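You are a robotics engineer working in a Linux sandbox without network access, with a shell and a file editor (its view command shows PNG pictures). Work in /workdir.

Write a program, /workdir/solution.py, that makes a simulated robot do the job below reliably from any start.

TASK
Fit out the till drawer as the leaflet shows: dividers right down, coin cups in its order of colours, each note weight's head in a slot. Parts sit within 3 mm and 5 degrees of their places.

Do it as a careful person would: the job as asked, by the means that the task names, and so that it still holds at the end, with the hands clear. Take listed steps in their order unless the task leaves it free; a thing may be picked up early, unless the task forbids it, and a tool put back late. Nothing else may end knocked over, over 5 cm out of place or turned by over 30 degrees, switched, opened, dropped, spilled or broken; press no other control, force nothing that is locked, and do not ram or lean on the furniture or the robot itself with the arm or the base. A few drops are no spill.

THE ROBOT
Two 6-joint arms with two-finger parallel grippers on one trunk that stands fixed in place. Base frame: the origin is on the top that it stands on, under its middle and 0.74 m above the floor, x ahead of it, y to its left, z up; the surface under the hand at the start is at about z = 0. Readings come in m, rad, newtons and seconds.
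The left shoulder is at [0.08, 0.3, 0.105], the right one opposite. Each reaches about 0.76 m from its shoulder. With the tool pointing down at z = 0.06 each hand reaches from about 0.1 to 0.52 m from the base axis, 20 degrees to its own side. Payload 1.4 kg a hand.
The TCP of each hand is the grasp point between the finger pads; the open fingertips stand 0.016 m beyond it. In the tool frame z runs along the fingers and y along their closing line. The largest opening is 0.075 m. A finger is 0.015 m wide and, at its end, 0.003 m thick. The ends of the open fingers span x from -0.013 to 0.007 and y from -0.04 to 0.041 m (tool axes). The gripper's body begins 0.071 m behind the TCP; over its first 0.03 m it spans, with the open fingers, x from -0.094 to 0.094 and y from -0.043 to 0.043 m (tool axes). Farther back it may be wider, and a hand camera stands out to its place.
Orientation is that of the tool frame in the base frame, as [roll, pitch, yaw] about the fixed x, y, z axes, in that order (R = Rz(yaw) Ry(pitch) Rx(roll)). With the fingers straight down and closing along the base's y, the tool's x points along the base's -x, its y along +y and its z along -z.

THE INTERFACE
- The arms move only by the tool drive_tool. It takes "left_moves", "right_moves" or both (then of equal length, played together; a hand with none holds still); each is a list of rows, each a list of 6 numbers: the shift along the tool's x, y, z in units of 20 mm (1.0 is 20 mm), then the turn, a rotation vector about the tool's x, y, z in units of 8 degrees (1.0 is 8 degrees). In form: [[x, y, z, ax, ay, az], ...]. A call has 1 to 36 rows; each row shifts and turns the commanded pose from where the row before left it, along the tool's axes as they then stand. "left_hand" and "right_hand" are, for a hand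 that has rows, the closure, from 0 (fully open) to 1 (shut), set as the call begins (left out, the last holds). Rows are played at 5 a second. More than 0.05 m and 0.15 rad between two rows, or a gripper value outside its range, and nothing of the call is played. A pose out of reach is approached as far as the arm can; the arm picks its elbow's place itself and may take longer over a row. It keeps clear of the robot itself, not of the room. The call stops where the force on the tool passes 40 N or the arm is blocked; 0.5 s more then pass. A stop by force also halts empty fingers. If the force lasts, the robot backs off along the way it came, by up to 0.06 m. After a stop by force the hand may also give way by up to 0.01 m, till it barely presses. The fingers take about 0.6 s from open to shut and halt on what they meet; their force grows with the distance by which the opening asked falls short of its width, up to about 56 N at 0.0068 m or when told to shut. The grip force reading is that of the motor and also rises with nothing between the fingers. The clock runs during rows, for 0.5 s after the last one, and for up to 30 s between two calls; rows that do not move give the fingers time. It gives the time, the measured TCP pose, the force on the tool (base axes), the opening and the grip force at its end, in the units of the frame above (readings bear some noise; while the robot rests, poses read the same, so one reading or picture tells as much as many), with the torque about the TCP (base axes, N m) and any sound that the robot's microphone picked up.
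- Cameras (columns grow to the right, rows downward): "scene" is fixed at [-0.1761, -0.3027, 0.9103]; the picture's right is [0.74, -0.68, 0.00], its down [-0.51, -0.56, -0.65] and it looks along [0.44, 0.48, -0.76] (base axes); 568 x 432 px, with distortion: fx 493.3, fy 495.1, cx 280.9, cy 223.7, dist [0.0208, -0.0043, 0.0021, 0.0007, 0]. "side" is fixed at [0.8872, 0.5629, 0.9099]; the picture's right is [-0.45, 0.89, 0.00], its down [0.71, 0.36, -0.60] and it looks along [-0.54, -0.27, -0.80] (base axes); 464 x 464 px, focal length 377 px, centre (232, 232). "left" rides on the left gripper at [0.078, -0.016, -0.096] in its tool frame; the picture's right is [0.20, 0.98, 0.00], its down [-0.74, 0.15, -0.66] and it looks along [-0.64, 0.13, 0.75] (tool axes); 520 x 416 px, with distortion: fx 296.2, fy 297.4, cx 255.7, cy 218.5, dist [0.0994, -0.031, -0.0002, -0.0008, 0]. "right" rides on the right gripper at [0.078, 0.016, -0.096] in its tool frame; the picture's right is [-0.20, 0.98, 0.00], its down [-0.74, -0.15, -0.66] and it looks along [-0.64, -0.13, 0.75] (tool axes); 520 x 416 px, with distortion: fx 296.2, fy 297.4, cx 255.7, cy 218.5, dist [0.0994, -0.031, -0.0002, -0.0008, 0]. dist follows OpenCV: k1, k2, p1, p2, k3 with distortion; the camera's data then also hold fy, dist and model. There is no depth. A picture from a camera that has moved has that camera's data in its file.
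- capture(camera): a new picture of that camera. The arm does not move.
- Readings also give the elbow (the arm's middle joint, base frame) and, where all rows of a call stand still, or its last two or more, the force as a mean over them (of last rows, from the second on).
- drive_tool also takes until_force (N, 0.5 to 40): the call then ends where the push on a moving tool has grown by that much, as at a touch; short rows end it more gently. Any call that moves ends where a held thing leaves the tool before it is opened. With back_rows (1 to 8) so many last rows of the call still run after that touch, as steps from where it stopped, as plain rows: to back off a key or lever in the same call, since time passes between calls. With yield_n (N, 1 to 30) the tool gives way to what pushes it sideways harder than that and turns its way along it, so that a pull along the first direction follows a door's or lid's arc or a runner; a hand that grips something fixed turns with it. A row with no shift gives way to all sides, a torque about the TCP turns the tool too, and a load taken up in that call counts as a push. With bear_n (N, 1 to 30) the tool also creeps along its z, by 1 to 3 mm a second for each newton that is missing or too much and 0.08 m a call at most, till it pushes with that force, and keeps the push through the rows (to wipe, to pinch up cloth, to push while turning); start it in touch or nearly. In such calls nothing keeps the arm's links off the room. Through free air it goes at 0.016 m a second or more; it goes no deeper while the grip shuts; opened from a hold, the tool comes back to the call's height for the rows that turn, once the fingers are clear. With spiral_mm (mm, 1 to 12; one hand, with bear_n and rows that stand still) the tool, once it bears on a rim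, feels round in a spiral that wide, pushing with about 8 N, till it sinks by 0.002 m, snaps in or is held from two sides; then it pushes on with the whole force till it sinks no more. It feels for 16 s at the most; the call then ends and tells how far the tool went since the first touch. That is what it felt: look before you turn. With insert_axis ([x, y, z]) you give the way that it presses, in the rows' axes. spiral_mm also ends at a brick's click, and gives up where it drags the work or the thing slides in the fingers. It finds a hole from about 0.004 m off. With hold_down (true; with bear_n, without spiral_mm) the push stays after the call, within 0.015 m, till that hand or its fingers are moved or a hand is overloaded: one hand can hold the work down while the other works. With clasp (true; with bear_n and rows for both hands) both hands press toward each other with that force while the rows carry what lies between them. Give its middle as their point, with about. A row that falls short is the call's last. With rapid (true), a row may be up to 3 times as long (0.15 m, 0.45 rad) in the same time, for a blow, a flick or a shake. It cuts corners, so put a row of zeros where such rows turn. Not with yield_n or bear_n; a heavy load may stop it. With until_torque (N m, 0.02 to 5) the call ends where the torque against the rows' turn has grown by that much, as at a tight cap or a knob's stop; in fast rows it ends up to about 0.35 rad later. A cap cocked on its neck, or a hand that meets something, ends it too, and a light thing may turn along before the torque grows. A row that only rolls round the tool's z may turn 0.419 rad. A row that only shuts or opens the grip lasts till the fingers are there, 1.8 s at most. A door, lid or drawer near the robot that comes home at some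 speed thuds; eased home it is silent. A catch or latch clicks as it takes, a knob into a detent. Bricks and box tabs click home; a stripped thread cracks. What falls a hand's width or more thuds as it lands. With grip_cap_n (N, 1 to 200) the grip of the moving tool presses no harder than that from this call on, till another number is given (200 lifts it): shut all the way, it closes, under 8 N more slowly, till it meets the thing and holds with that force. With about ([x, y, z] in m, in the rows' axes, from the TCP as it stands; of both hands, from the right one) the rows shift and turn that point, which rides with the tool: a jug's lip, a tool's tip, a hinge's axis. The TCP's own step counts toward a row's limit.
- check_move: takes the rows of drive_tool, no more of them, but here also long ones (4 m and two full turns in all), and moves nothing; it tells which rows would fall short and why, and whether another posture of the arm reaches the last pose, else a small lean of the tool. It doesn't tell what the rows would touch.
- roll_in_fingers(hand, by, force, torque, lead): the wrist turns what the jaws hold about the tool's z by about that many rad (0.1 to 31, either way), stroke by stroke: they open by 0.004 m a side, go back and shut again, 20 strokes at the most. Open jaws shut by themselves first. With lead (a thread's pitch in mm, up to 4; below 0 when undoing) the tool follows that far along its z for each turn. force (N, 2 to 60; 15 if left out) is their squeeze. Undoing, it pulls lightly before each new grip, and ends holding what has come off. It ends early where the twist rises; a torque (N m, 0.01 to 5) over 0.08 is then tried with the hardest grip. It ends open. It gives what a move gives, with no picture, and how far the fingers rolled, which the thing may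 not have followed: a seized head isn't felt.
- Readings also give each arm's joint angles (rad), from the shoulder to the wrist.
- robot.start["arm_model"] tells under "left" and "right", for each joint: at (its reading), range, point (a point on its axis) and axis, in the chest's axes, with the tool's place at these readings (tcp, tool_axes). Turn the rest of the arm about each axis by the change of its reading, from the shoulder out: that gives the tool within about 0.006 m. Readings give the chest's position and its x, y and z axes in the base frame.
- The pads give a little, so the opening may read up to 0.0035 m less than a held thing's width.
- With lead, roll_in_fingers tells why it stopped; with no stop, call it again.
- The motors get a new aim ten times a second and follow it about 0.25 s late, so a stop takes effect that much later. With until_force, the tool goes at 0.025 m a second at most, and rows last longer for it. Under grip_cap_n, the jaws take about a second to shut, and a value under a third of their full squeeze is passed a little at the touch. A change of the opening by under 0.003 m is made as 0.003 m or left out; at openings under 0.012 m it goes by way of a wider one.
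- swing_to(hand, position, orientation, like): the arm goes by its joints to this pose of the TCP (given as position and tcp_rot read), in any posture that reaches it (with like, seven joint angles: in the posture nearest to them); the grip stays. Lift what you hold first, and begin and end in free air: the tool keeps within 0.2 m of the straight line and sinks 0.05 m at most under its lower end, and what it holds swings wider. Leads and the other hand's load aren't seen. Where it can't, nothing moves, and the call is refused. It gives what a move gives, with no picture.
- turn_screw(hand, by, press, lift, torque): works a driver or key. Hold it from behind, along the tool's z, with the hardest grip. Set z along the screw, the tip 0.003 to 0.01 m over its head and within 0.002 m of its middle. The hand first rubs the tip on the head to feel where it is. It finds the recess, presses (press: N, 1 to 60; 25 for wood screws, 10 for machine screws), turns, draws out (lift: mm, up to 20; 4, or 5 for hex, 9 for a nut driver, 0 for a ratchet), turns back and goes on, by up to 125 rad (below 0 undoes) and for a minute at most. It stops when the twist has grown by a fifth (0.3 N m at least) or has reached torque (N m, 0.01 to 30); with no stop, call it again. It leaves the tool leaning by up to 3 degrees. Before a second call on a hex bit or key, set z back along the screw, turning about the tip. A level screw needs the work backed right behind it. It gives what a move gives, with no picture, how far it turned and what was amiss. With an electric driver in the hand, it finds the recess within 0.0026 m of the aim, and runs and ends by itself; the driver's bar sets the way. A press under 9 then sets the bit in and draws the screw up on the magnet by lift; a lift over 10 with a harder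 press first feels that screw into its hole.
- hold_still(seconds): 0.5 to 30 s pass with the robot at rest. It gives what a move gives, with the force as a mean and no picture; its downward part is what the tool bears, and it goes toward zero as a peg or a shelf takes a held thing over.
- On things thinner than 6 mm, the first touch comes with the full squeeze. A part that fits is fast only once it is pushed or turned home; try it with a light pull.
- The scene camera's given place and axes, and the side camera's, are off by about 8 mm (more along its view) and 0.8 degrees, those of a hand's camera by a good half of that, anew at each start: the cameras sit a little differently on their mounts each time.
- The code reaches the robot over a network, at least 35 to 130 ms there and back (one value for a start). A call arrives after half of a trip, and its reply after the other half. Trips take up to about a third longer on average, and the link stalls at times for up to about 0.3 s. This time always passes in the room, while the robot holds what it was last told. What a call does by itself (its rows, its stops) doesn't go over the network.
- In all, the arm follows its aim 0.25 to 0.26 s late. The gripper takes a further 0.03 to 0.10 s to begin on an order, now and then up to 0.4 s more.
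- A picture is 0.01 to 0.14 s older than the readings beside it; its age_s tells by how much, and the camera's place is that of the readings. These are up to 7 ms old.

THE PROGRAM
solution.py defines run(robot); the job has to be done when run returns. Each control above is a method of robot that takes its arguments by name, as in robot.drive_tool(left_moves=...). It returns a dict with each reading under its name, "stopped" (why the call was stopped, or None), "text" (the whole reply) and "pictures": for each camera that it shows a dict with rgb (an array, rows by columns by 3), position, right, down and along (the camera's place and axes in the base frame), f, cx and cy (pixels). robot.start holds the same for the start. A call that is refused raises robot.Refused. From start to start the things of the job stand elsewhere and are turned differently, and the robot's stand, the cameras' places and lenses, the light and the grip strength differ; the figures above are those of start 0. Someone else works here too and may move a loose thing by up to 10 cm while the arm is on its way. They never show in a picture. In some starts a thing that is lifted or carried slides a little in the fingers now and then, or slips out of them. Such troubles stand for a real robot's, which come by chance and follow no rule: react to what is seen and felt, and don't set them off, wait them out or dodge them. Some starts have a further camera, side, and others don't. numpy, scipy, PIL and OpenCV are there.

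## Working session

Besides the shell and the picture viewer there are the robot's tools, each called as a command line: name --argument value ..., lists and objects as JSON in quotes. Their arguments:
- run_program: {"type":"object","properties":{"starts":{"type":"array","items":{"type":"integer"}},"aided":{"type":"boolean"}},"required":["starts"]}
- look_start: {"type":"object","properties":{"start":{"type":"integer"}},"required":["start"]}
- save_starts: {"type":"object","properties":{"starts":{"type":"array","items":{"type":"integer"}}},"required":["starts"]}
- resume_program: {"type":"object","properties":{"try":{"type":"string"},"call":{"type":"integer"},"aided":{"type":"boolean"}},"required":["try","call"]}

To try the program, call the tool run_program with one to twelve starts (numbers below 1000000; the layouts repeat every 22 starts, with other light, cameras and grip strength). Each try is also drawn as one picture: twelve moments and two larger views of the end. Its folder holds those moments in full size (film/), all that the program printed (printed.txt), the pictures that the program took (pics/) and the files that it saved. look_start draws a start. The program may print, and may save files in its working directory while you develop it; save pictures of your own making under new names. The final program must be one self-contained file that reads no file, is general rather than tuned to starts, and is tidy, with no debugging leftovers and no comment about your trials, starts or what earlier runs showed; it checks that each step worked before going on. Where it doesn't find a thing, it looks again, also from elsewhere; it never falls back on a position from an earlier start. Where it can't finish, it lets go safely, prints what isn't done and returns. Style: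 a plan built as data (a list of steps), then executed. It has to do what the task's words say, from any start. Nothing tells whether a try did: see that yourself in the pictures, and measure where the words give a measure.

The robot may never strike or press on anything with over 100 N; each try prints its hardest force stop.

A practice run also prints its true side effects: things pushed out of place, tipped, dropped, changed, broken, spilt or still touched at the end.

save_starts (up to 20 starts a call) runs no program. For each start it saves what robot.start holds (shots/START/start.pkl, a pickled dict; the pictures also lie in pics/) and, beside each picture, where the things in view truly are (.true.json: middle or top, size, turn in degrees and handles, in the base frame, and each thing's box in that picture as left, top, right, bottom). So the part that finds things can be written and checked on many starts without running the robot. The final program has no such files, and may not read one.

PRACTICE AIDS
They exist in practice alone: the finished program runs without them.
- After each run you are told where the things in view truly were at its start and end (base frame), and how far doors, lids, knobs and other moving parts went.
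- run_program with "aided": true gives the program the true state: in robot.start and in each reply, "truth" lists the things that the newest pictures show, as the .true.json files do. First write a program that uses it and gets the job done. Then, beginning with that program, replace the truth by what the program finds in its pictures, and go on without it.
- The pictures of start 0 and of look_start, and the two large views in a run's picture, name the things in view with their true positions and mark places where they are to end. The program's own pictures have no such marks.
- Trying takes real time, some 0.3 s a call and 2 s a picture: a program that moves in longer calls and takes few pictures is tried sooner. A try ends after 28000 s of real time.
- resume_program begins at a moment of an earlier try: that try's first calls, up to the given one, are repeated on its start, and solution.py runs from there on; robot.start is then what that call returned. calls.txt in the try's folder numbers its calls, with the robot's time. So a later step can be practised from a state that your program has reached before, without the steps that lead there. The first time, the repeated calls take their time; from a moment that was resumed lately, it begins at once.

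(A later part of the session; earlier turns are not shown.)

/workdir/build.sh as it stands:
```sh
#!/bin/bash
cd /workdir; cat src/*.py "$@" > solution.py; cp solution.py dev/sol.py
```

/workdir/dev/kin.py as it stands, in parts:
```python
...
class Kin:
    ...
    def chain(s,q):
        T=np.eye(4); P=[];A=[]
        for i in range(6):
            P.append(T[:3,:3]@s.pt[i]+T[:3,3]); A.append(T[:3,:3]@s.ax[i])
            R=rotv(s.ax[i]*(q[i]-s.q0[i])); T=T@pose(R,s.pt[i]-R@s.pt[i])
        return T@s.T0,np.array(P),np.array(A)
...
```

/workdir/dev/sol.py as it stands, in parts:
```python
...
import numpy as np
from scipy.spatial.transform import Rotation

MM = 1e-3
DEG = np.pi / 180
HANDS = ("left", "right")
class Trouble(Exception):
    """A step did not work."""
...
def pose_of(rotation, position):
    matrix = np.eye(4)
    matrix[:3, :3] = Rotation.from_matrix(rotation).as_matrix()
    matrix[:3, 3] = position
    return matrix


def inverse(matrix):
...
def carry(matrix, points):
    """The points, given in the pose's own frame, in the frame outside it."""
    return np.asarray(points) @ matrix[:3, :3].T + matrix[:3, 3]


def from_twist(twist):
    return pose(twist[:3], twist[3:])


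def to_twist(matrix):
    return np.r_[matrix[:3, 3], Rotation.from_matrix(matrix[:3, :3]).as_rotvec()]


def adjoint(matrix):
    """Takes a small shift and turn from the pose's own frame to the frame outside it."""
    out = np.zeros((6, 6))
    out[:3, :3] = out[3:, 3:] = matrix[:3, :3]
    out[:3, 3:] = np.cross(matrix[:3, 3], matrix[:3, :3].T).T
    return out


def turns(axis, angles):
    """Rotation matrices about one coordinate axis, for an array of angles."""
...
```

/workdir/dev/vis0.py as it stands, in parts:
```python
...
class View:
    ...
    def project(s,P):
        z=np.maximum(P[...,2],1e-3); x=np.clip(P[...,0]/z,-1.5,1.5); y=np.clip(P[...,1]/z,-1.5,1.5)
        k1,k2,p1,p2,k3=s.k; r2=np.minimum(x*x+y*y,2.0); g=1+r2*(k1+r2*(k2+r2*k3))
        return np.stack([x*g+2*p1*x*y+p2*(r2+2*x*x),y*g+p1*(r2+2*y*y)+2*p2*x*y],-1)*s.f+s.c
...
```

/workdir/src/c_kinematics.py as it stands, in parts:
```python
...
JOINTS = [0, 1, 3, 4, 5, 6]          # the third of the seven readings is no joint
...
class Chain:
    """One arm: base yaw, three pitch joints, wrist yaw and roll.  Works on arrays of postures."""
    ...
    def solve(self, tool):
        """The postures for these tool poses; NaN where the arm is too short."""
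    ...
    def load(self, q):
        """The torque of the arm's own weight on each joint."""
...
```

View /workdir/dev/m.png

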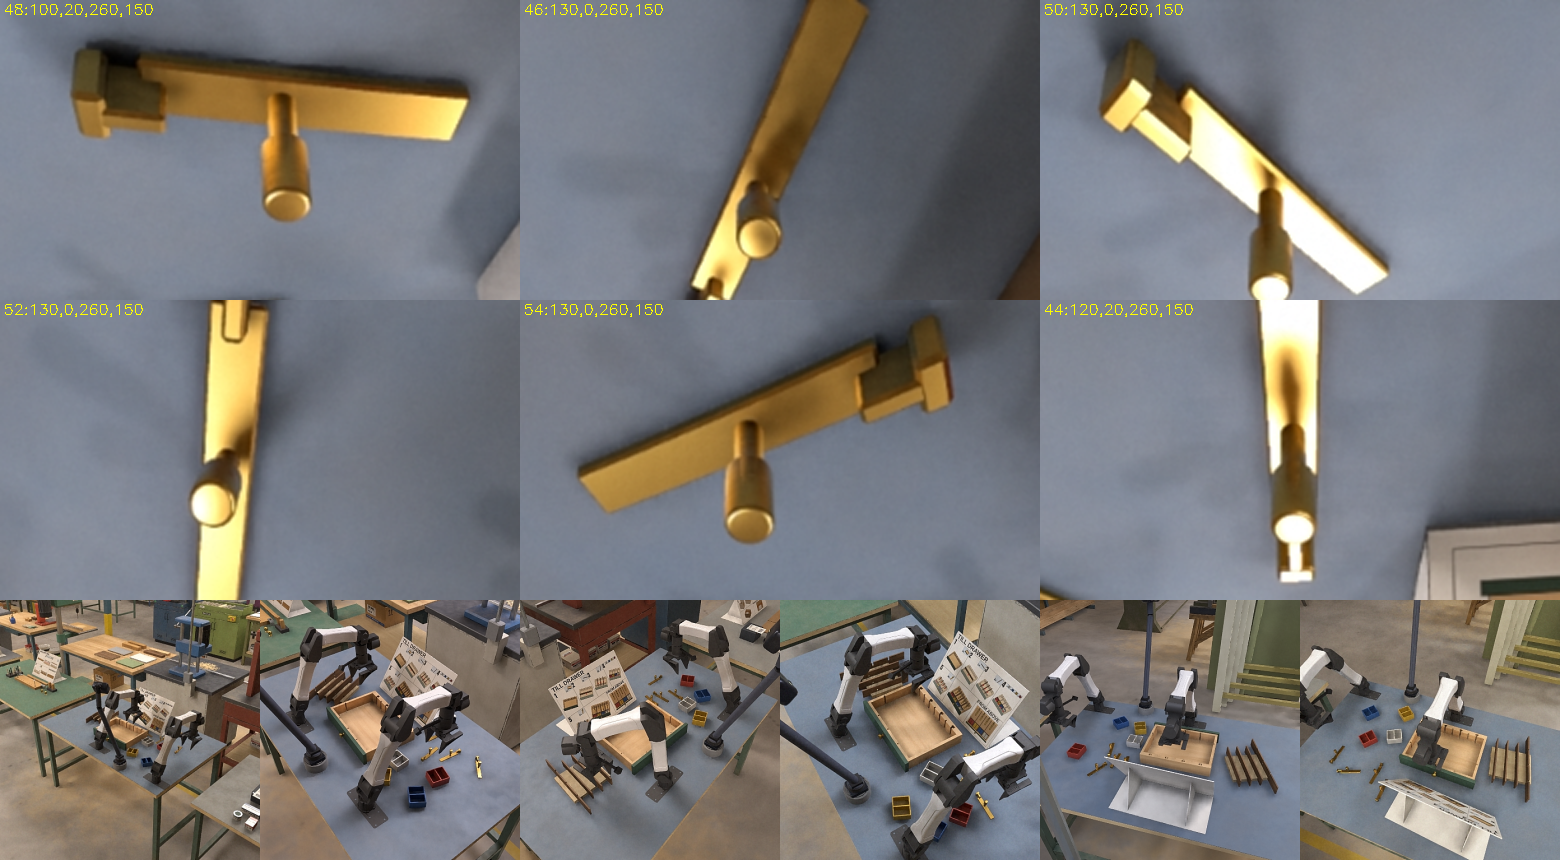

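```bash
cd /workdir; cat > src/b_parts.py <<'E'


# ---------------------------------------------------------------- the things of the job

Edges = namedtuple("Edges", "points ways faces length")


class Shape:
    """A body made of boxes and upright posts, given in millimetres, with samples of its edges.

    A box is (x0, x1, y0, y1, z0, z1) and a post (x, y, radius, z0, z1).  Each edge sample has
    a point, the edge's direction, and the ways that lead from it over its two faces.
    """

    def __init__(self, boxes, posts=(), solid=None, spacing=2.0):
        self.boxes = np.array(boxes, float).reshape(-1, 3, 2) * MM
        self.posts = np.array(posts, float).reshape(-1, 5) * MM
        around = [[(x - r, x + r), (y - r, y + r), (z0, z1)] for x, y, r, z0, z1 in self.posts]
        self.solid = np.array(list(self.boxes) + around) if solid is None else np.reshape(solid, (-1, 3, 2)) * MM
        self.bounds = np.stack([self.solid[..., 0].min(0), self.solid[..., 1].max(0)], -1)
        self.corners = np.array(list(itertools.product(*self.bounds)))
        self.middle = self.bounds.mean(1)
        self.radius = np.linalg.norm(self.corners[0] - self.middle)
        self.sharp = self.sample_edges(spacing * MM)

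    def holds(self, points):
        spans = points[:, None, :, None] - self.boxes
        return ((spans[..., 0] > 0) & (spans[..., 1] < 0)).all(2).any(1)

    def sample_edges(self, spacing):
        """Samples the edges that stand out, leaving out the seams between boxes."""
        rows = []
        for box, axis, i, j in itertools.product(self.boxes, range(3), (0, 1), (0, 1)):
            way, first, second = np.eye(3)[[axis, (axis + 1) % 3, (axis + 2) % 3]]
            size = box[axis, 1] - box[axis, 0]
            count = max(1, round(size / spacing))
            points = (np.outer(box[axis, 0] + (np.arange(count) + 0.5) * size / count, way)
                      + first * box[:, i] + second * box[:, j])
            filled = sum(self.holds(points + 0.2 * MM * (a * first + b * second)).astype(int)
                         for a in (-1, 1) for b in (-1, 1))
            rows += [np.r_[point, way, first * (1 - 2 * i), second * (1 - 2 * j), size / count]
                     for point in points[filled == 1]]
        rows = np.array(rows)
        return Edges(rows[:, :3], rows[:, 3:6], rows[:, 6:12].reshape(-1, 2, 3), rows[:, 12])

    def edges(self, eye):
        """The sharp edges, and the outlines of the posts as they are seen from this point."""
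        parts = [self.sharp]
        for x, y, radius, low, high in self.posts:
            toward = np.arctan2(eye[1] - y, eye[0] - x)
            count = 10
            share = (np.arange(count) + 0.5) / count
            up = np.tile([0.0, 0.0, 1.0], (count, 1))
            for side in (-1, 1):
                out = turns(2, np.full(count, toward + side * np.pi / 2))[..., 0]
                points = [x, y, 0] + radius * out + up * (low + share * (high - low))[:, None]
                parts.append(Edges(points, up, np.stack([-out, -out], 1), np.full(count, (high - low) / count)))
            rim = turns(2, toward + np.pi * (0.6 + 0.8 * share))
            parts.append(Edges([x, y, high] + (radius - 0.4 * MM) * rim[..., 0], rim[..., 1],
                               np.stack([-rim[..., 0]] * 2, 1), np.full(count, 0.8 * np.pi * radius / count)))
        return Edges(*map(np.concatenate, zip(*parts)))

    def hides(self, eye, points):
        """Whether the body stands between the eye and each point."""
        rays = points - eye
        reach = np.linalg.norm(rays, axis=1)
        rays = rays / reach[:, None] + 1e-12
        reach = reach - 0.6 * MM
        cuts = (self.boxes - eye[:, None])[None] / rays[:, None, :, None]
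        enter = np.minimum(cuts[..., 0], cuts[..., 1]).max(2)
        leave = np.maximum(cuts[..., 0], cuts[..., 1]).min(2)
        hidden = ((leave > enter + 1e-5) & (enter < reach[:, None]) & (leave > 0)).any(1)
        for x, y, radius, low, high in self.posts:
            offset = eye[:2] - (x, y)
            flat, near = (rays[:, :2] ** 2).sum(1), rays[:, :2] @ offset
            square = near ** 2 - flat * (offset @ offset - (radius - 0.5 * MM) ** 2)
            half = np.sqrt(np.maximum(square, 0))
            ends = np.sort((np.array([low, high]) - eye[2]) / rays[:, 2:], 1)
            enter, leave = np.maximum((-near - half) / flat, ends[:, 0]), np.minimum((half - near) / flat, ends[:, 1])
            hidden |= (leave > enter) & (enter < reach) & (leave > 0)
        return hidden

    def distance(self, points):
        """From each point to the body; below zero inside it."""
        solid = self.solid
        beyond = np.abs(points[..., None, :] - solid.mean(2)) - (solid[..., 1] - solid[..., 0]) / 2
        return (np.linalg.norm(np.maximum(beyond, 0), axis=-1) + np.minimum(beyond.max(-1), 0)).min(-1)


def between(half, gaps):
    """The stretches from -half to half that the gaps, each a (middle, width), leave."""
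    ends = [-half] + [middle + side * width / 2 for middle, width in sorted(gaps) for side in (-1, 1)] + [half]
    return list(zip(ends[::2], ends[1::2]))


CROSSINGS = (-84, 0, 84)             # the short dividers' places along the drawer, in mm
BAYS = (-126, -42, 42, 126)          # the middles of the compartments between them
LONG_AT = -43                        # the long divider's place across the drawer
RACK_SLOTS = (-75, -25, 25, 75)
FLOOR, RIM = 8 * MM, 60 * MM         # the drawer's floor and the top of its walls
DIVIDER_HEIGHT = 46 * MM


def drawer_shape():
    """The origin is under the middle of the inside; y runs from the green front to the back."""
    grooves = [(x, 7) for x in CROSSINGS]
    boxes = [(-185, 185, -140, -124, 0, 66), (-177, 177, -124, 134, 0, 8), (-177, 177, -124, -118, 8, 60),
             (-177, 177, 127.5, 134, 8, 60), (-177, -171, -118, 112, 8, 60), (171, 177, -118, 112, 8, 60)]
    boxes += [(*x, -118, -112, 8, 60) for x in between(171, grooves)]
    boxes += [(*x, *y, 8, 60) for x in ((-171, -165), (165, 171)) for y in between(112, [(LONG_AT, 7)])]
    boxes += [(*x, 112, 118, 8, 60) for x in between(177, grooves + [(x, 7.4) for x in BAYS])]
    boxes += [(*x, 118, 127.5, 8, 60) for x in between(177, [(x, 15.4) for x in BAYS])]
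    solid = boxes[:2] + [(-177, 177, -124, -112, 0, 60), (-177, 177, 112, 134, 0, 60), (-177, -165, -124, 134, 0, 60),
                         (165, 177, -124, 134, 0, 60), (-12, 12, -162, -140, 0, 46)]
    return Shape(boxes, solid=solid, spacing=3)


def divider_shape(half, notches, low, high):
    """Along x, standing on z = 0; the notches are cut between the heights low and high."""
    whole = (high, 46) if low == 0 else (0, low)
    boxes = [(-half, half, -3, 3, *whole)] + [(*x, -3, 3, low, high) for x in between(half, notches)]
    return Shape(boxes, solid=[(-half, half, -3, 3, 0, 46)])


DRAWER = drawer_shape()
RACK = Shape([(-95, 95, -80, 80, 0, 6)] + [(*x, -80, 80, 6, 18) for x in between(95, [(x, 8) for x in RACK_SLOTS])],
             solid=[(-95, 95, -80, 80, 0, 18)], spacing=3)
LONG = divider_shape(169, [(x, 7.5) for x in CROSSINGS], 22.5, 46)
SHORT = divider_shape(116, [(LONG_AT, 7)], 0, 23.4)
CUP = Shape([(-38, 38, -32, 32, 0, 3), (-38, 38, -32, -29.4, 3, 38), (-38, 38, 29.4, 32, 3, 38),
             (-38, -35.4, -29.4, 29.4, 3, 38), (35.4, 38, -29.4, 29.4, 3, 38), (-2, 2, -29.4, 29.4, 3, 38)])
WEIGHT = Shape([(-8, 8, -55, 39, 0, 3.5), (-2, 2, 33, 39, 3.5, 16), (-2, 2, 39, 49, 0, 16), (-6, 6, 49, 55, 0, 16)],
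               posts=[(0, 11, 3.5, 3.5, 22), (0, 11, 6, 22, 42)], spacing=1.5)
E
cat >> src/c_kinematics.py <<'E'

    def balls(self, q, opening):
        """The middles of the balls that enclose the fingers, the hand and the arm."""
        frames = self.frames(q)
        joints, tool = frames.points, frames.tool
        local = HAND_BALLS[:, :3] * [1, -self.sense, 1] + np.outer(HAND_BALLS[:, 4], [0, -self.sense * opening / 2, 0])
        hand = local @ np.swapaxes(tool[..., :3, :3], -1, -2) + tool[..., None, :3, 3]
        ends = np.concatenate([joints[..., :5, :], joints[..., 4:5, :] - 0.06 * frames.link[..., None, :, 0]], -2)
        link, share = ARM_BALLS[:, 0].astype(int), ARM_BALLS[:, 1:2]
        return np.concatenate([hand, ends[..., link, :] * (1 - share) + ends[..., link + 1, :] * share], -2)


def hand_balls():
    """Rows of x, y, z and radius in the left tool's frame, and the side to which the ball opens."""
    finger = [(13, 3, (-3, 3)), (7, 4, (-8, -2, 4)), (0, 5.5, (-13, -5, 3)), (-10, 8, (-20, -9, 1)),
              (-22, 11, (-28, -14, -1)), (-38, 15, (-44, -24, -4)), (-56, 18, (-78, -54, -30, -6)),
              (-72, 21, (-76, -44, -12))]
    rows = [(x, side * 0.85 * radius, z, radius, side) for z, radius, xs in finger for x in xs for side in (-1, 1)]
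    rows += [(-44, 0, z, 38, 0) for z in (-95, -130, -165)]
    rows += [(0, 0, -120, 18, 0), (25, -5, -125, 18, 0), (50, -10, -122, 18, 0), (82, -17, -104, 30, 0)]
    return np.array(rows, float) * [MM, MM, MM, MM, 1]


HAND_BALLS = hand_balls()
ARM_BALLS = np.array([(link, share, radius) for link, radius, shares in (
    (0, 0.06, [0.5]), (1, 0.045, np.linspace(0.2, 1, 5)), (2, 0.045, np.linspace(0.2, 1, 5)),
    (3, 0.04, [0.5, 1]), (4, 0.04, [1])) for share in shares])
BALL_RADII = np.r_[HAND_BALLS[:, 3], ARM_BALLS[:, 2]]
E
./build.sh; cat > dev/tools.py <<'E'
import sys, pickle, glob, json, time
sys.path.insert(0,'/workdir/dev')
import numpy as np, cv2
np.set_printoptions(precision=3,suppress=True,linewidth=180)
def tile(ims,cols,out='/workdir/dev/m.png'):
    ims=list(ims); H=max(i.shape[0] for i in ims); W=max(i.shape[1] for i in ims)
    ims=[np.pad(i,((0,H-i.shape[0]),(0,W-i.shape[1]),(0,0))) for i in ims]
    while len(ims)%cols: ims.append(np.zeros_like(ims[0]))
    cv2.imwrite(out,np.vstack([np.hstack(ims[i:i+cols]) for i in range(0,len(ims),cols)]))
def start(s): return pickle.load(open(f'/workdir/shots/{s}/start.pkl','rb'))
def truth(s):
    out={}
    for f in glob.glob(f'/workdir/shots/{s}/pics/*.true.json'):
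        for t in json.load(open(f))['things']: out[(t['name'],*t['centre'])]=t
    return list(out.values())
E
cat > dev/t.py <<'E'
from tools import *
from sol import *
import vis0
ims=[]
for s,cam in ((5,'side'),(9,'side'),(13,'side'),(17,'side'),(20,'side'),(14,'scene')):
    st=start(s); v=vis0.View(st['pictures'][cam]); im=cv2.resize(v.rgb[:,:464,::-1],None,fx=1.2,fy=1.2)
    def ball(p,r,c):
        P=carry(inverse(v.T),p[None]); uv=v.project(P)[0]; cv2.circle(im,tuple((uv*1.2).astype(int)),int(1.2*r*v.f[0]/P[0,2]),c,1)
    for h in HANDS:
        c=Chain(st,h); q=np.array(st[h+'_joint angles'])[JOINTS]
        for p,r in zip(c.balls(q,0.075),BALL_RADII):
            if r>0.012: ball(p,r,(0,255,0))
    for z in np.arange(0,0.7,0.1): ball(np.array([0,0,z]),0.03,(0,0,255))
    ims.append(im)
tile(ims,3)
E
cd dev; python t.py
```

```text
(no output)
```

View /workdir/dev/m.png

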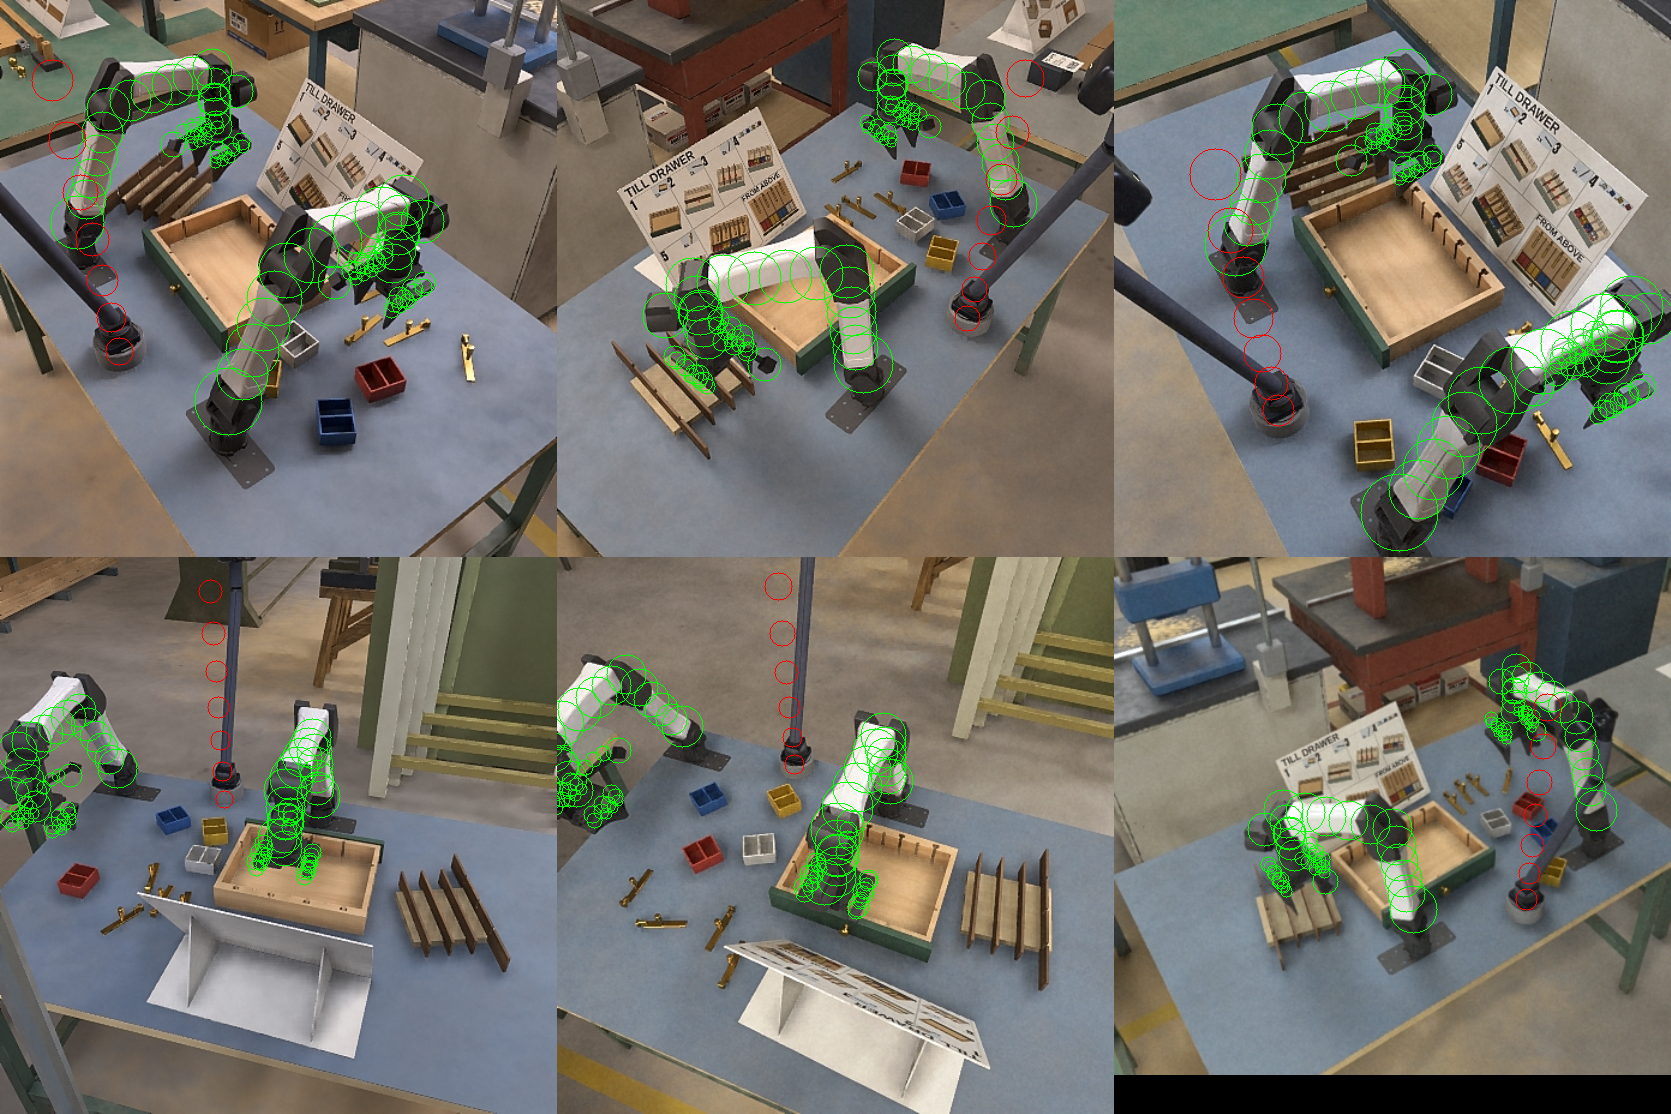

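```bash
cd /workdir; python - <<'E'
p='src/c_kinematics.py'; s=open(p).read()
a=s.index("        ends = np.concatenate([joints[..., :5, :]"); b=s.index("        link, share = ARM_BALLS")
s=s[:a]+'''        base, shoulder, elbow, wrist, centre = (joints[..., i, :] for i in range(5))
        forearm = (frames.link @ turns(1, -np.asarray(q)[..., 3]))[..., 2] * self.fore * np.cos(self.bend)
        motor = centre - 0.085 * frames.link[..., 0]
        ends = np.stack([base, shoulder, elbow, wrist - forearm, wrist, centre, motor], -2)
'''+s[b:]
a=s.index("ARM_BALLS = np.array("); b=s.index("BALL_RADII =")
s=s[:a]+'''ARM_BALLS = np.array([(link, share, radius) for link, radius, shares in (
    (5, 0.038, [0.5, 1]), (4, 0.042, [0.5, 1]), (3, 0.042, np.linspace(0.2, 1, 5)), (2, 0.05, [0.7]),
    (1, 0.047, np.linspace(1, 0.2, 5)), (0, 0.06, [0.5])) for share in shares])
'''+s[b:]
open(p,'w').write(s)
E
cat > src/d_estimate.py <<'E'


# ---------------------------------------------------------------- what is believed, and how firmly

class Estimate:
    """A Kalman filter over the small errors of all that is known only roughly."""

    SIZE = 168

    def __init__(self):
        self.spread = np.zeros((self.SIZE, self.SIZE))
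        self.members, self.used = [], 0

    def enrol(self, member, count):
        self.members.append(member)
        self.used += count
        return slice(self.used - count, self.used)

    def fade(self, slots, keep, sigmas):
        """Keeps that share of these errors and adds fresh ones."""
        self.spread[slots] *= np.reshape(keep, (-1, 1))
        self.spread[:, slots] *= keep
        self.spread[slots, slots] += np.diag(np.square(sigmas))

    def absorb(self, jacobian, information, pull):
        """Takes in a measurement, given as the curvature and the slope of its log-likelihood."""
        cross = self.spread @ jacobian.T
        gain = cross @ np.linalg.inv(np.eye(len(pull)) + information @ jacobian @ cross)
        self.spread -= gain @ information @ cross.T
        self.spread = (self.spread + self.spread.T) / 2
        for member in self.members:
            member.correct((gain @ pull)[member.slots])


def sigmas_of(shift_mm, turn_deg):
    return np.r_[np.ones(3) * shift_mm * MM, np.ones(3) * turn_deg * DEG]


class Frame:
    """A pose that is known roughly, in the base frame or in a parent that carries it."""

    def __init__(self, estimate):
        self.estimate, self.slots = estimate, estimate.enrol(self, 6)
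        self.parent = self.local = None

    @property
    def pose(self):
        return self.local if self.parent is None else self.parent.pose @ self.local

    def put(self, local, sigmas, parent=None):
        self.parent, self.local = parent, local
        self.estimate.fade(self.slots, 0, sigmas)

    def loosen(self, sigmas):
        self.estimate.fade(self.slots, 1, sigmas)

    def attach(self, parent):
        """Stays where it is, but from now on moves with this parent."""
        change = np.eye(Estimate.SIZE)
        change[self.slots] = self.jacobian(parent)
        self.estimate.spread = change @ self.estimate.spread @ change.T
        self.parent, self.local = parent, self.seen_from(parent)

    def expect(self, local, sigmas):
        """Takes in that the pose in the parent is about this one."""
        information = np.diag(1 / np.square(sigmas))
        self.estimate.absorb(self.jacobian(self.parent), information,
                             information @ to_twist(inverse(self.local) @ local))

    def seen_from(self, other):
        return self.pose if other is None else inverse(other.pose) @ self.pose

    def jacobian(self, other=None):
        """How the pose, as seen from the other frame, shifts and turns with the filter's errors."""
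        if other is not None:
            return self.jacobian() - adjoint(inverse(self.seen_from(other))) @ other.jacobian()
        out = np.zeros((6, Estimate.SIZE))
        out[:, self.slots] = np.eye(6)
        return out if self.parent is None else out + adjoint(inverse(self.local)) @ self.parent.jacobian()

    def spread(self, other=None):
        jacobian = self.jacobian(other)
        return jacobian @ self.estimate.spread @ jacobian.T

    def correct(self, step):
        if self.local is not None:
            self.local = self.local @ from_twist(step)


class Tool:
    """The true pose of a hand: each joint is off its reading by an offset, a sag and some slack."""

    SAG = np.array([0, 1, 8, 6, 4, 4]) * 1e-3             # rad for each N m
    SLACK = np.array([4, 2, 2.5, 3, 3.5, 3.5]) * 1e-3

    def __init__(self, estimate, chain):
        self.estimate, self.chain, self.slots = estimate, chain, estimate.enrol(self, 18)
        self.slack = slice(self.slots.stop - 6, self.slots.stop)
        self.errors = np.array([np.zeros(6), self.SAG, np.zeros(6)])
        estimate.fade(self.slots, 0, np.r_[np.full(6, 0.03), 0, 0.002, 0.004, 0.005, 0.005, 0.005, self.SLACK])
        self.read = self.load = self.posture = self.pose = None

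    def error_at(self, q):
        return self.errors[0] + self.errors[1] * self.chain.load(q) + self.errors[2]

    def moved_to(self, read):
        if self.read is not None:
            way = np.abs(read - self.read)
            keep = np.exp(-np.linalg.norm(way) / 0.5) * (1 - 0.15 * np.minimum(way / 0.01, 1))
            self.estimate.fade(self.slack, keep, self.SLACK * np.sqrt(1.002 - keep ** 2))
            self.errors[2] *= keep
        self.read, self.load = read, self.chain.load(read)
        self.correct(np.zeros(18))

    def strain(self):
        """Touching something bends the arm in ways that its motors do not read."""
        self.estimate.fade(self.slack, 1, 1.5 * self.SLACK)

    def jacobian(self):
        out = np.zeros((6, Estimate.SIZE))
        out[:, self.slots] = self.chain.jacobian(self.posture) @ np.hstack([np.eye(6), np.diag(self.load), np.eye(6)])
        return out

    def correct(self, step):
        self.errors += step.reshape(3, 6)
        self.posture = self.read + self.errors[0] + self.errors[1] * self.load + self.errors[2]
        self.pose = self.chain.tool(self.posture)
E
cat > src/e_arm.py <<'E'


# ---------------------------------------------------------------- driving an arm

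FULL_OPENING = 0.075
FRICTION = np.array([7, 17, 17, 12, 12, 12]) * 1e-3      # how far each joint trails its command


def camera_pose(picture):
    return pose_of(np.array([picture["right"], picture["down"], picture["along"]]).T, picture["position"])


class Arm:
    """Takes true postures, allows for the arm's errors and friction, and sends them as rows."""

    def __init__(self, robot, estimate, hand):
        self.robot, self.hand = robot, hand
        self.chain = Chain(robot.start, hand)
        self.tool = Tool(estimate, self.chain)
        self.take_readings(robot.start)
        self.camera = Frame(estimate)
        self.camera.put(inverse(self.chain.tool(self.tool.read)) @ camera_pose(robot.start["pictures"][hand]),
                        sigmas_of(4, 0.4), self.tool)
        self.command, self.held = None, None

    def take_readings(self, reply):
        rotation = Rotation.from_euler("xyz", reply[self.hand + "_tcp_rot"]).as_matrix()
        read = self.chain.solve(pose_of(rotation, reply[self.hand + "_position"]))
        if np.isnan(read).any():
            read = np.array(reply[self.hand + "_joint angles"])[JOINTS]
        self.tool.moved_to(read)
        self.opening = reply[self.hand + "_opening"]

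    def margin(self, q):
        return self.chain.margin(q - self.tool.error_at(np.nan_to_num(q)))

    def take_command(self):
        """Makes the commanded pose a known one again: the pose where the hand stands."""
        here = self.chain.tool(self.tool.read)
        try:
            self.take_readings(self.robot.swing_to(
                hand=self.hand, position=here[:3, 3].tolist(), like=np.insert(self.tool.read, 2, 0).tolist(),
                orientation=Rotation.from_matrix(here[:3, :3]).as_euler("xyz").tolist()))
        except self.robot.Refused:
            pass
        self.command = here

    def send(self, commands, opening=None, **options):
        """Plays one row for each commanded posture.  Tells whether all of them were played."""
        if self.command is None:
            self.take_command()
        if opening is not None:
            options[self.hand + "_hand"] = float(np.clip(1 - opening / FULL_OPENING, 0, 1))
        rows = []
        for target in self.chain.tool(commands):
            twist = to_twist(inverse(self.command) @ target)
            count = int(max(np.linalg.norm(twist[:3]) / 0.048, np.linalg.norm(twist[3:]) / 0.14)) + 1
            for share in np.arange(count, 0, -1):
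                step = to_twist(inverse(self.command) @ target) / share
                rows.append((step / sigmas_of(20, 8)).tolist())
                self.command = self.command @ from_twist(step)
        for first in range(0, len(rows), 36):
            reply = self.robot.drive_tool(**{self.hand + "_moves": rows[first:first + 36]}, **options)
            self.take_readings(reply)
            if reply["stopped"] or "out of reach" in reply["text"]:
                self.command = None
                return False
        return True

    def follow(self, path, opening=None, **options):
        """Goes through these true postures, one a row, commanding ahead of each joint's friction."""
        reads = np.array(path) - self.tool.error_at(np.array(path))
        behind = np.vstack([np.tile(self.tool.read, (3, 1)), reads])[:len(reads)]
        commands = reads + FRICTION * np.clip((reads - behind) / 0.003, -1, 1)
        commands = np.clip(commands, self.chain.limits[:, 0] + 0.005, self.chain.limits[:, 1] - 0.005)
        return self.send(np.vstack([commands, commands[-1]]), opening, **options)

    def paced(self, corners, pace):
        """Postures along the straight joint moves between the corners, easing in and out."""
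        dense = np.vstack([np.linspace(a, b, 20) for a, b in zip(corners, corners[1:])])
        steps = np.maximum(np.linalg.norm(np.diff(self.chain.tool(dense)[:, :3, 3], axis=0), axis=1),
                           0.25 * np.linalg.norm(np.diff(dense, axis=0), axis=1))
        along = np.r_[0, np.cumsum(steps + 1e-9)]
        count = int(along[-1] / pace) + 3
        speeds = np.minimum(np.minimum(np.arange(1, count + 1), np.arange(count, 0, -1)), 3)
        return np.column_stack([np.interp(np.cumsum(speeds) / speeds.sum() * along[-1], along, q) for q in dense.T])

    def glide(self, poses, pace, opening=None, **options):
        """Moves the tool on straight lines through these poses."""
        path, start = [self.tool.posture], self.tool.pose
        for end in poses:
            twist = to_twist(inverse(start) @ end)
            count = int((np.linalg.norm(twist[:3]) + 0.1 * np.linalg.norm(twist[3:])) / 0.015) + 1
            path += list(self.chain.solve(np.array([start @ from_twist(twist * (i + 1) / count) for i in range(count)])))
            start = end
        if np.isnan(path).any():
            raise Trouble(f"the {self.hand} hand cannot reach")
        return self.follow(self.paced(path, pace), opening, **options)

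    def set_fingers(self, opening, **options):
        """Opens or shuts the fingers while the arm stands still."""
        if self.command is None:
            self.take_command()
        return self.send([self.chain.solve(self.command)] * 5, opening, **options)
E
./build.sh; cat > dev/t.py <<'E'
from tools import *
from sol import *
class R: start=start(0)
est=Estimate(); 
for h in HANDS:
  a=Arm(R,est,h)
  for q in ([0,-0.3,1.44,1.45,np.pi/2+0.44,1.57],[0,-0.3,1.44,1.45,np.pi/2-0.44,1.57],[0,-0.3,1.44,1.45,np.pi/2+0.44,-1.57],[0,0.0,1.3,1.4,np.pi/2+0.44,1.4],[0,0.0,1.3,1.4,np.pi/2-0.44,-1.8],[0,-0.1,1.3,1.4,np.pi/2-0.5,1.4]):
    T=a.chain.tool(q); C=T@a.camera.local
    o=[]
    for u,v in((-0.8,-0.7),(0.8,-0.7),(-0.8,-0.2),(0.8,-0.2),(-0.8,0.2),(0.8,0.2)):
        d=C[:3,:3]@[u,v,1]; o+=list((C[:3,3]-d*C[2,3]/d[2])[:2]-a.chain.base[:2])
    print(h,np.round(q,2),T[:3,3],C[:3,3],np.round(o,2))
E
cd dev; python t.py
```

```text
left [ 0.   -0.3   1.44  1.45  2.01  1.57] [0.327 0.331 0.307] [0.312 0.219 0.362] [ 1.21  0.57  0.22  0.05  3.83  3.99  0.11  0.16 -0.9  -2.2  -0.06  0.33]
left [ 0.   -0.3   1.44  1.45  1.13  1.57] [0.307 0.19  0.339] [0.258 0.16  0.45 ] [ 1.1  -0.32  0.16 -0.32  1.11  0.03  0.11 -0.17  1.13  0.4   0.06 -0.02]
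left [ 0.   -0.3   1.44  1.45  2.01 -1.57] [0.307 0.411 0.339] [0.23  0.44  0.433] [ 0.17  0.22  1.26  0.62  0.17  0.07  1.77  0.23  0.16 -0.09  2.72 -0.49]
left [0.   0.   1.3  1.4  2.01 1.4 ] [0.397 0.332 0.269] [0.377 0.219 0.319] [ 0.94  0.27  0.25  0.07  1.97  1.41  0.14  0.21 -1.44 -2.36 -0.05  0.47]
left [ 0.    0.    1.3   1.4   1.13 -1.8 ] [0.413 0.268 0.277] [0.392 0.381 0.327] [ 0.26 -0.07  0.97 -0.28  0.15 -0.22  2.03 -1.44 -0.05 -0.49 -1.46  2.38]
left [ 0.   -0.1   1.3   1.4   1.07  1.4 ] [0.357 0.182 0.338] [0.295 0.159 0.445] [ 1.23 -0.49  0.2  -0.3   1.35 -0.1   0.17 -0.14  1.48  0.33  0.15  0.  ]
right [ 0.   -0.3   1.44  1.45  2.01  1.57] [ 0.327 -0.331  0.307] [ 0.312 -0.219  0.36 ] [ 0.22 -0.05  1.21 -0.57  0.11 -0.16  3.83 -4.01 -0.06 -0.32 -0.89  2.2 ]
right [ 0.   -0.3   1.44  1.45  1.13  1.57] [ 0.307 -0.189  0.339] [ 0.257 -0.158  0.449] [ 0.16  0.32  1.09  0.32  0.11  0.17  1.11 -0.03  0.06  0.03  1.12 -0.4 ]
right [ 0.   -0.3   1.44  1.45  2.01 -1.57] [ 0.307 -0.41   0.339] [ 0.231 -0.441  0.433] [ 1.26 -0.62  0.17 -0.22  1.77 -0.24  0.17 -0.07  2.74  0.48  0.16  0.08]
right [0.   0.   1.3  1.4  2.01 1.4 ] [ 0.397 -0.331  0.269] [ 0.376 -0.218  0.317] [ 0.25 -0.07  0.94 -0.27  0.14 -0.21  1.97 -1.41 -0.05 -0.46 -1.42  2.34]
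right [ 0.    0.    1.3   1.4   1.13 -1.8 ] [ 0.413 -0.268  0.277] [ 0.393 -0.381  0.326] [ 0.97  0.27  0.26  0.07  2.02  1.41  0.16  0.22 -1.48 -2.39 -0.05  0.49]
right [ 0.   -0.1   1.3   1.4   1.07  1.4 ] [ 0.356 -0.182  0.338] [ 0.295 -0.157  0.444] [ 0.2   0.3   1.23  0.49  0.17  0.14  1.34  0.1   0.15  0.    1.47 -0.33]
```

```bash
cd /workdir; cat > src/f_room.py <<'E'


# ---------------------------------------------------------------- keeping clear, and finding ways

STAND = Shape([(-400, 45, -50, 50, 0, 1000)])                 # the pole between the arms
UNSEEN = Shape([(-100, 900, -900, 900, 0, 75), (490, 900, -900, 900, 0, 290)])
ROOMY = 14 * MM


class Part(Frame):
    """A thing on the table.  It has no pose until it has been found."""

    def __init__(self, estimate, name, shape, paint):
        super().__init__(estimate)
        self.name, self.shape, self.paint = name, shape, paint

    @property
    def known(self):
        return self.local is not None

    @property
    def middle(self):
        return carry(self.pose, self.shape.middle)

    def balls(self, at):
        """Middles and radii of balls that enclose it at this pose."""
        size = np.diff(self.shape.bounds)[:, 0]
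        counts = np.ceil(size / 0.024).astype(int)
        grid = [low + (np.arange(n) + 0.5) * side / n for (low, _), side, n in zip(self.shape.bounds, size, counts)]
        middles = np.array(list(itertools.product(*grid)))
        return carry(at, middles), np.full(len(middles), 0.55 * (size / counts).max())


def ball_gaps(middles, radii, others, other_radii):
    """From each ball to the nearest of the other balls."""
    squares = (middles ** 2).sum(-1)[..., None] + (others ** 2).sum(-1) - 2 * middles @ others.T
    return (np.sqrt(np.maximum(squares, 0)) - other_radii).min(-1) - radii


def behind_balls(eye, points, middles, radii):
    """Whether one of the balls stands between the eye and each point.  Also takes arrays of eyes."""
    rays, middles = points - eye[..., None, :], middles - eye[..., None, :]
    reach = np.linalg.norm(rays, axis=-1, keepdims=True)
    along = (rays / reach) @ np.swapaxes(middles, -1, -2)
    inside = radii ** 2 - (middles ** 2).sum(-1)[..., None, :] + along ** 2
    return ((inside > 0) & (along > 0) & (along < reach)).any(-1)


class Room:
    """The arms and the things around them, as they are believed to stand."""

    def __init__(self, robot):
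        self.estimate = Estimate()
        self.arms = {hand: Arm(robot, self.estimate, hand) for hand in HANDS}
        self.parts = []
        self.surveyed = False
        self.random = np.random.default_rng(0)

    def add(self, name, shape, paint):
        self.parts.append(Part(self.estimate, name, shape, paint))
        return self.parts[-1]

    def other(self, arm):
        return self.arms[HANDS[1 - HANDS.index(arm.hand)]]

    def obstacles(self, but=()):
        held = [arm.held for arm in self.arms.values()]
        found = [(part.shape, part.pose) for part in self.parts if part.known and part not in [*but, *held]]
        return found + [(STAND, np.eye(4))] + ([] if self.surveyed else [(UNSEEN, np.eye(4))])

    def body(self, arm, q=None, opening=None, load=True):
        """The balls of the arm, and of what it holds, in these postures."""
        q = arm.tool.posture if q is None else q
        middles = arm.chain.balls(q, arm.opening if opening is None else opening)
        if arm.held is None or not load:
            return middles, BALL_RADII
        local, radii = arm.held.balls(arm.held.local)
        tool = arm.chain.tool(q)
        held = local @ np.swapaxes(tool[..., :3, :3], -1, -2) + tool[..., None, :3, 3]
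        return np.concatenate([held, middles], -2), np.r_[radii, BALL_RADII]

    def clearance(self, arm, q, opening=None, obstacles=None, load=True, alone=False):
        """The least gap between the arm and anything else, for each of these postures."""
        middles, radii = self.body(arm, q, opening, load)
        front = len(radii) - len(ARM_BALLS)
        folded = np.linalg.norm(middles[..., :front, None, :] - middles[..., None, -6:, :], axis=-1)
        folded = (folded - radii[:front, None] - radii[-6:]).min((-1, -2))
        middles, radii = middles[..., :-1, :], radii[:-1]
        gaps = middles[..., 2] - radii
        radii = np.broadcast_to(radii, gaps.shape)
        for shape, at in self.obstacles() if obstacles is None else obstacles:
            local = carry(inverse(at), middles)
            beyond = np.maximum(local - shape.bounds[:, 1], shape.bounds[:, 0] - local)
            near = np.maximum(np.maximum(beyond[..., 0], beyond[..., 1]), beyond[..., 2]) < radii + 0.04
            gaps[near] = np.minimum(gaps[near], shape.distance(local[near]) - radii[near])
        if not alone:
            gaps = np.minimum(gaps, ball_gaps(middles, radii, *self.body(self.other(arm))) - 0.015)
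        return np.minimum(gaps.min(-1), np.minimum(folded, 0.04))

    def is_free(self, arm, start, end, ends):
        """Whether the straight joint move keeps its distance; near its ends it may have less."""
        path = np.linspace(start, end, int(np.abs(end - start).max() / 0.035) + 3)
        needed = np.full(len(path), ROOMY)
        for posture, gap in ends:
            needed = np.minimum(needed, gap - 2 * MM + 0.03 * np.linalg.norm(path - posture, axis=1))
        return all((self.clearance(arm, path[part]) >= needed[part]).all() for part in (np.s_[2::5], np.s_[:]))

    def route(self, arm, goal):
        """The corners of a short free way to the goal, or None."""
        start = arm.tool.posture
        ends = [(q, self.clearance(arm, q)) for q in (start, goal)]
        if self.is_free(arm, start, goal, ends):
            return [start, goal]
        count = 500
        corners = start + self.random.choice([0, 0, 0.3, 0.5, 0.7, 1, 1], (count, 1)) * (goal - start)
        corners += self.random.uniform(0, 1, (count, 1)) ** 2 * (
            np.array([0, -0.5, -0.3, 0.2, 0, 0]) + self.random.normal(0, 1, (count, 6)) * [0.4, 0.4, 0.4, 0.4, 0.4, 0.6])
        corners = corners[arm.margin(corners) > 0.03]
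        nodes = np.vstack([start, goal, corners[self.clearance(arm, corners) > ROOMY][:120]])
        lengths = np.linalg.norm((nodes[:, None] - nodes) * [1, 1, 1, 0.7, 0.7, 0.4], axis=-1) + 0.05
        checked = set()
        for _ in range(400):
            before = shortest_path(lengths, indices=1, return_predecessors=True)[1]
            if before[0] < 0:
                break
            way = [0]
            while way[-1] != 1:
                way.append(before[way[-1]])
            for a, b in zip(way, way[1:]):
                if (a, b) not in checked and not self.is_free(arm, nodes[a], nodes[b], ends):
                    lengths[a, b] = lengths[b, a] = np.inf
                    break
                checked.add((a, b))
            else:
                return list(nodes[way])
        return None

    def travel(self, arm, goal, opening=None):
        corners = self.route(arm, goal)
        if corners is None:
            raise Trouble(f"no free way for the {arm.hand} arm")
        return arm.follow(arm.paced(corners, 0.022 if arm.held else 0.03), opening)

    def vantages(self, arm, points, distances, avoid=None, subject=None):
        """Free postures from which the arm's camera sees these points, the best first."""
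        count, middle = 12000, points.mean(0)
        uniform = self.random.uniform
        aims = Rotation.from_euler("ZYZ", np.c_[uniform(0, 2 * np.pi, count), np.arccos(uniform(-1, -0.45, count)),
                                                uniform(0, 2 * np.pi, count)])
        away = uniform(*distances, count)
        cameras = np.tile(np.eye(4), (count, 1, 1))
        cameras[:, :3, 3] = middle - away[:, None] * aims.as_matrix()[:, :, 2]
        cameras[:, :3, :3] = (aims * Rotation.from_rotvec(uniform([-0.5, -0.4, 0], [-0.1, 0.4, 0], (count, 3)))).as_matrix()
        postures = arm.chain.solve(cameras @ inverse(arm.camera.local))
        usable = np.flatnonzero(arm.margin(postures) > 0.05)[:500]
        usable = usable[self.clearance(arm, postures[usable]) > 1.5 * ROOMY]
        postures, cameras, away = postures[usable], cameras[usable], away[usable]
        own, radii = self.body(arm, postures)
        eyes = cameras[:, :3, 3]
        local = (points - eyes[:, None]) @ cameras[:, :3, :3]
        seen = (np.abs(local[..., 0]) < 0.76 * local[..., 2]) & (np.abs(local[..., 1]) < 0.64 * local[..., 2])
        seen &= ~behind_balls(eyes, points, own, radii * (np.linalg.norm(own[0] - eyes[0], axis=1) > 0.06)) \
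            if len(eyes) else True
        for balls in [self.body(self.other(arm), load=False)] + ([avoid] if avoid else []):
            seen &= ~behind_balls(eyes, points, *balls)
        effort = np.linalg.norm((postures - arm.tool.posture) * [1, 1, 1, 0.7, 0.7, 0.4], axis=1)
        worth = seen.mean(1) * (distances[0] / away) ** 0.5 * (eyes[:, 2] / away) ** 0.3 - 0.04 * effort
        if avoid:
            worth[ball_gaps(own, radii, *avoid).min(-1) < 0.04] = -1
        best = [i for i in np.argsort(-worth)[:40] if worth[i] > 0]
        for shape, at in self.obstacles([subject]):
            for i in best:
                worth[i] *= 1 - 0.9 * shape.hides(carry(inverse(at), eyes[i]), carry(inverse(at), points)).mean() * (
                    shape is not UNSEEN)
        return [postures[i] for i in sorted(best, key=lambda i: -worth[i])]
E
sed -i 's/^from scipy.spatial.transform import Rotation/from scipy.sparse.csgraph import shortest_path\nfrom scipy.spatial.transform import Rotation/' src/a_geometry.py
cat > dev/fake.py <<'E'
from tools import *
from sol import *
class Fake:
    """kinematic stand-in for the robot"""
    class Refused(Exception): pass
    def __init__(s,n):
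        s.start=start(n); s.t=0; s.calls=0
        s.T={h:pose_of(Rotation.from_euler('xyz',s.start[h+'_tcp_rot']).as_matrix(),s.start[h+'_position']) for h in HANDS}; s.o={h:0.075 for h in HANDS}
    def reply(s):
        r={'stopped':None,'text':'','time':s.t}; s.calls+=1
        for h in HANDS:
            r[h+'_tcp_rot']=Rotation.from_matrix(s.T[h][:3,:3]).as_euler('xyz'); r[h+'_position']=s.T[h][:3,3]; r[h+'_opening']=s.o[h]
        return r
    def swing_to(s,hand,position,orientation,like): s.T[hand]=pose_of(Rotation.from_euler('xyz',orientation).as_matrix(),position); return s.reply()
    def drive_tool(s,**k):
        for h in HANDS:
            for r in k.get(h+'_moves',[]): s.T[h]=s.T[h]@from_twist(np.array(r)*sigmas_of(20,8)); s.t+=0.2
            if h+'_hand' in k: s.o[h]=0.075*(1-k[h+'_hand'])
        return s.reply()
E
./build.sh; cat > dev/t.py <<'E'
from fake import *
R=Fake(0); room=Room(R)
for h,sg in (('left',1),('right',-1)):
  a=room.arms[h]; a.set_fingers(0)
  for x,y in ((0.3,0.3),(0.3,0.62),(0.55,0.55),(0.55,0.3),(0.52,0.05),(0.25,0.05),(0.1,0.5)):
    t=time.time()
    P=np.array([[x+dx,sg*y+dy,0.02] for dx in(-.13,0,.13) for dy in(-.13,0,.13)])
    V=room.vantages(a,P,(0.35,0.6)); t1=time.time()
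    room.travel(a,V[0]); C=a.camera.pose
    loc=carry(inverse(C),P); uv=loc[:,:2]/loc[:,2:]*296+[256,218]
    print(h,(x,y),len(V),V[0],C[:3,3],uv.min(0).round(),uv.max(0).round(),round(t1-t,2),round(time.time()-t1,2),round(R.t,1))
E
cd dev; python t.py
```

```text
left (0.3, 0.3) 9 [-0.642 -0.482  1.779  1.335  1.226  1.655] [0.291 0.304 0.39 ] [236. -58.] [593. 286.] 0.07 0.01 5.2
left (0.3, 0.62) 40 [ 0.078 -0.05   2.216  0.871  2.72  -1.737] [0.318 0.391 0.284] [50. 51.] [333. 248.] 0.1 0.01 12.4
left (0.55, 0.55) 40 [-0.289  0.218  1.305  1.262  1.885 -0.299] [0.292 0.411 0.266] [112.  38.] [373. 226.] 0.08 0.08 16.4
left (0.55, 0.3) 40 [-0.32  -0.173  1.873  1.057  1.086 -0.624] [0.228 0.377 0.2  ] [154.  73.] [464. 207.] 0.08 0.01 19.0
left (0.52, 0.05) 40 [-0.487  0.237  1.38   1.444  0.478  1.07 ] [0.37  0.338 0.404] [211.  45.] [419. 202.] 0.08 0.01 23.0
left (0.25, 0.05) 40 [-0.378 -0.06   1.955  1.404  0.601  1.555] [0.353 0.278 0.33 ] [187.  34.] [431. 301.] 0.06 0.01 25.2
left (0.1, 0.5) 5 [-1.532 -0.369  1.759  1.309  1.359  1.547] [0.2   0.509 0.362] [262.  29.] [626. 316.] 0.05 0.01 28.6
right (0.3, 0.3) 10 [ 0.089 -0.581  1.888  1.474  1.407  1.99 ] [ 0.244 -0.165  0.35 ] [141.   5.] [428. 308.] 0.05 0.01 34.2
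right (0.3, 0.62) 40 [-1.847  0.04   1.446  1.443  0.704  1.284] [ 0.115 -0.585  0.42 ] [41. 32.] [274. 234.] 0.07 0.01 38.8
right (0.55, 0.55) 40 [-0.937  0.65   0.941  1.418  0.675  1.197] [ 0.404 -0.544  0.34 ] [93. 39.] [396. 343.] 0.07 0.01 41.8
right (0.55, 0.3) 40 [-0.166 -0.014  1.688  0.884  1.177  1.351] [ 0.384 -0.209  0.32 ] [75. 40.] [321. 310.] 0.08 0.1 45.0
right (0.52, 0.05) 40 [ 0.55  -0.089  1.868  0.576  1.519  1.936] [ 0.329 -0.001  0.32 ] [92. 55.] [326. 318.] 0.08 0.01 47.4
right (0.25, 0.05) 40 [ 0.538 -0.194  1.646  1.45   1.059  1.897] [ 0.225 -0.049  0.397] [173.  62.] [399. 287.] 0.05 0.01 49.8
right (0.1, 0.5) 2 [-0.719 -0.494  1.792  1.483  1.834  1.331] [ 0.242 -0.329  0.289] [ -30. -123.] [320. 223.] 0.04 0.01 53.2
```

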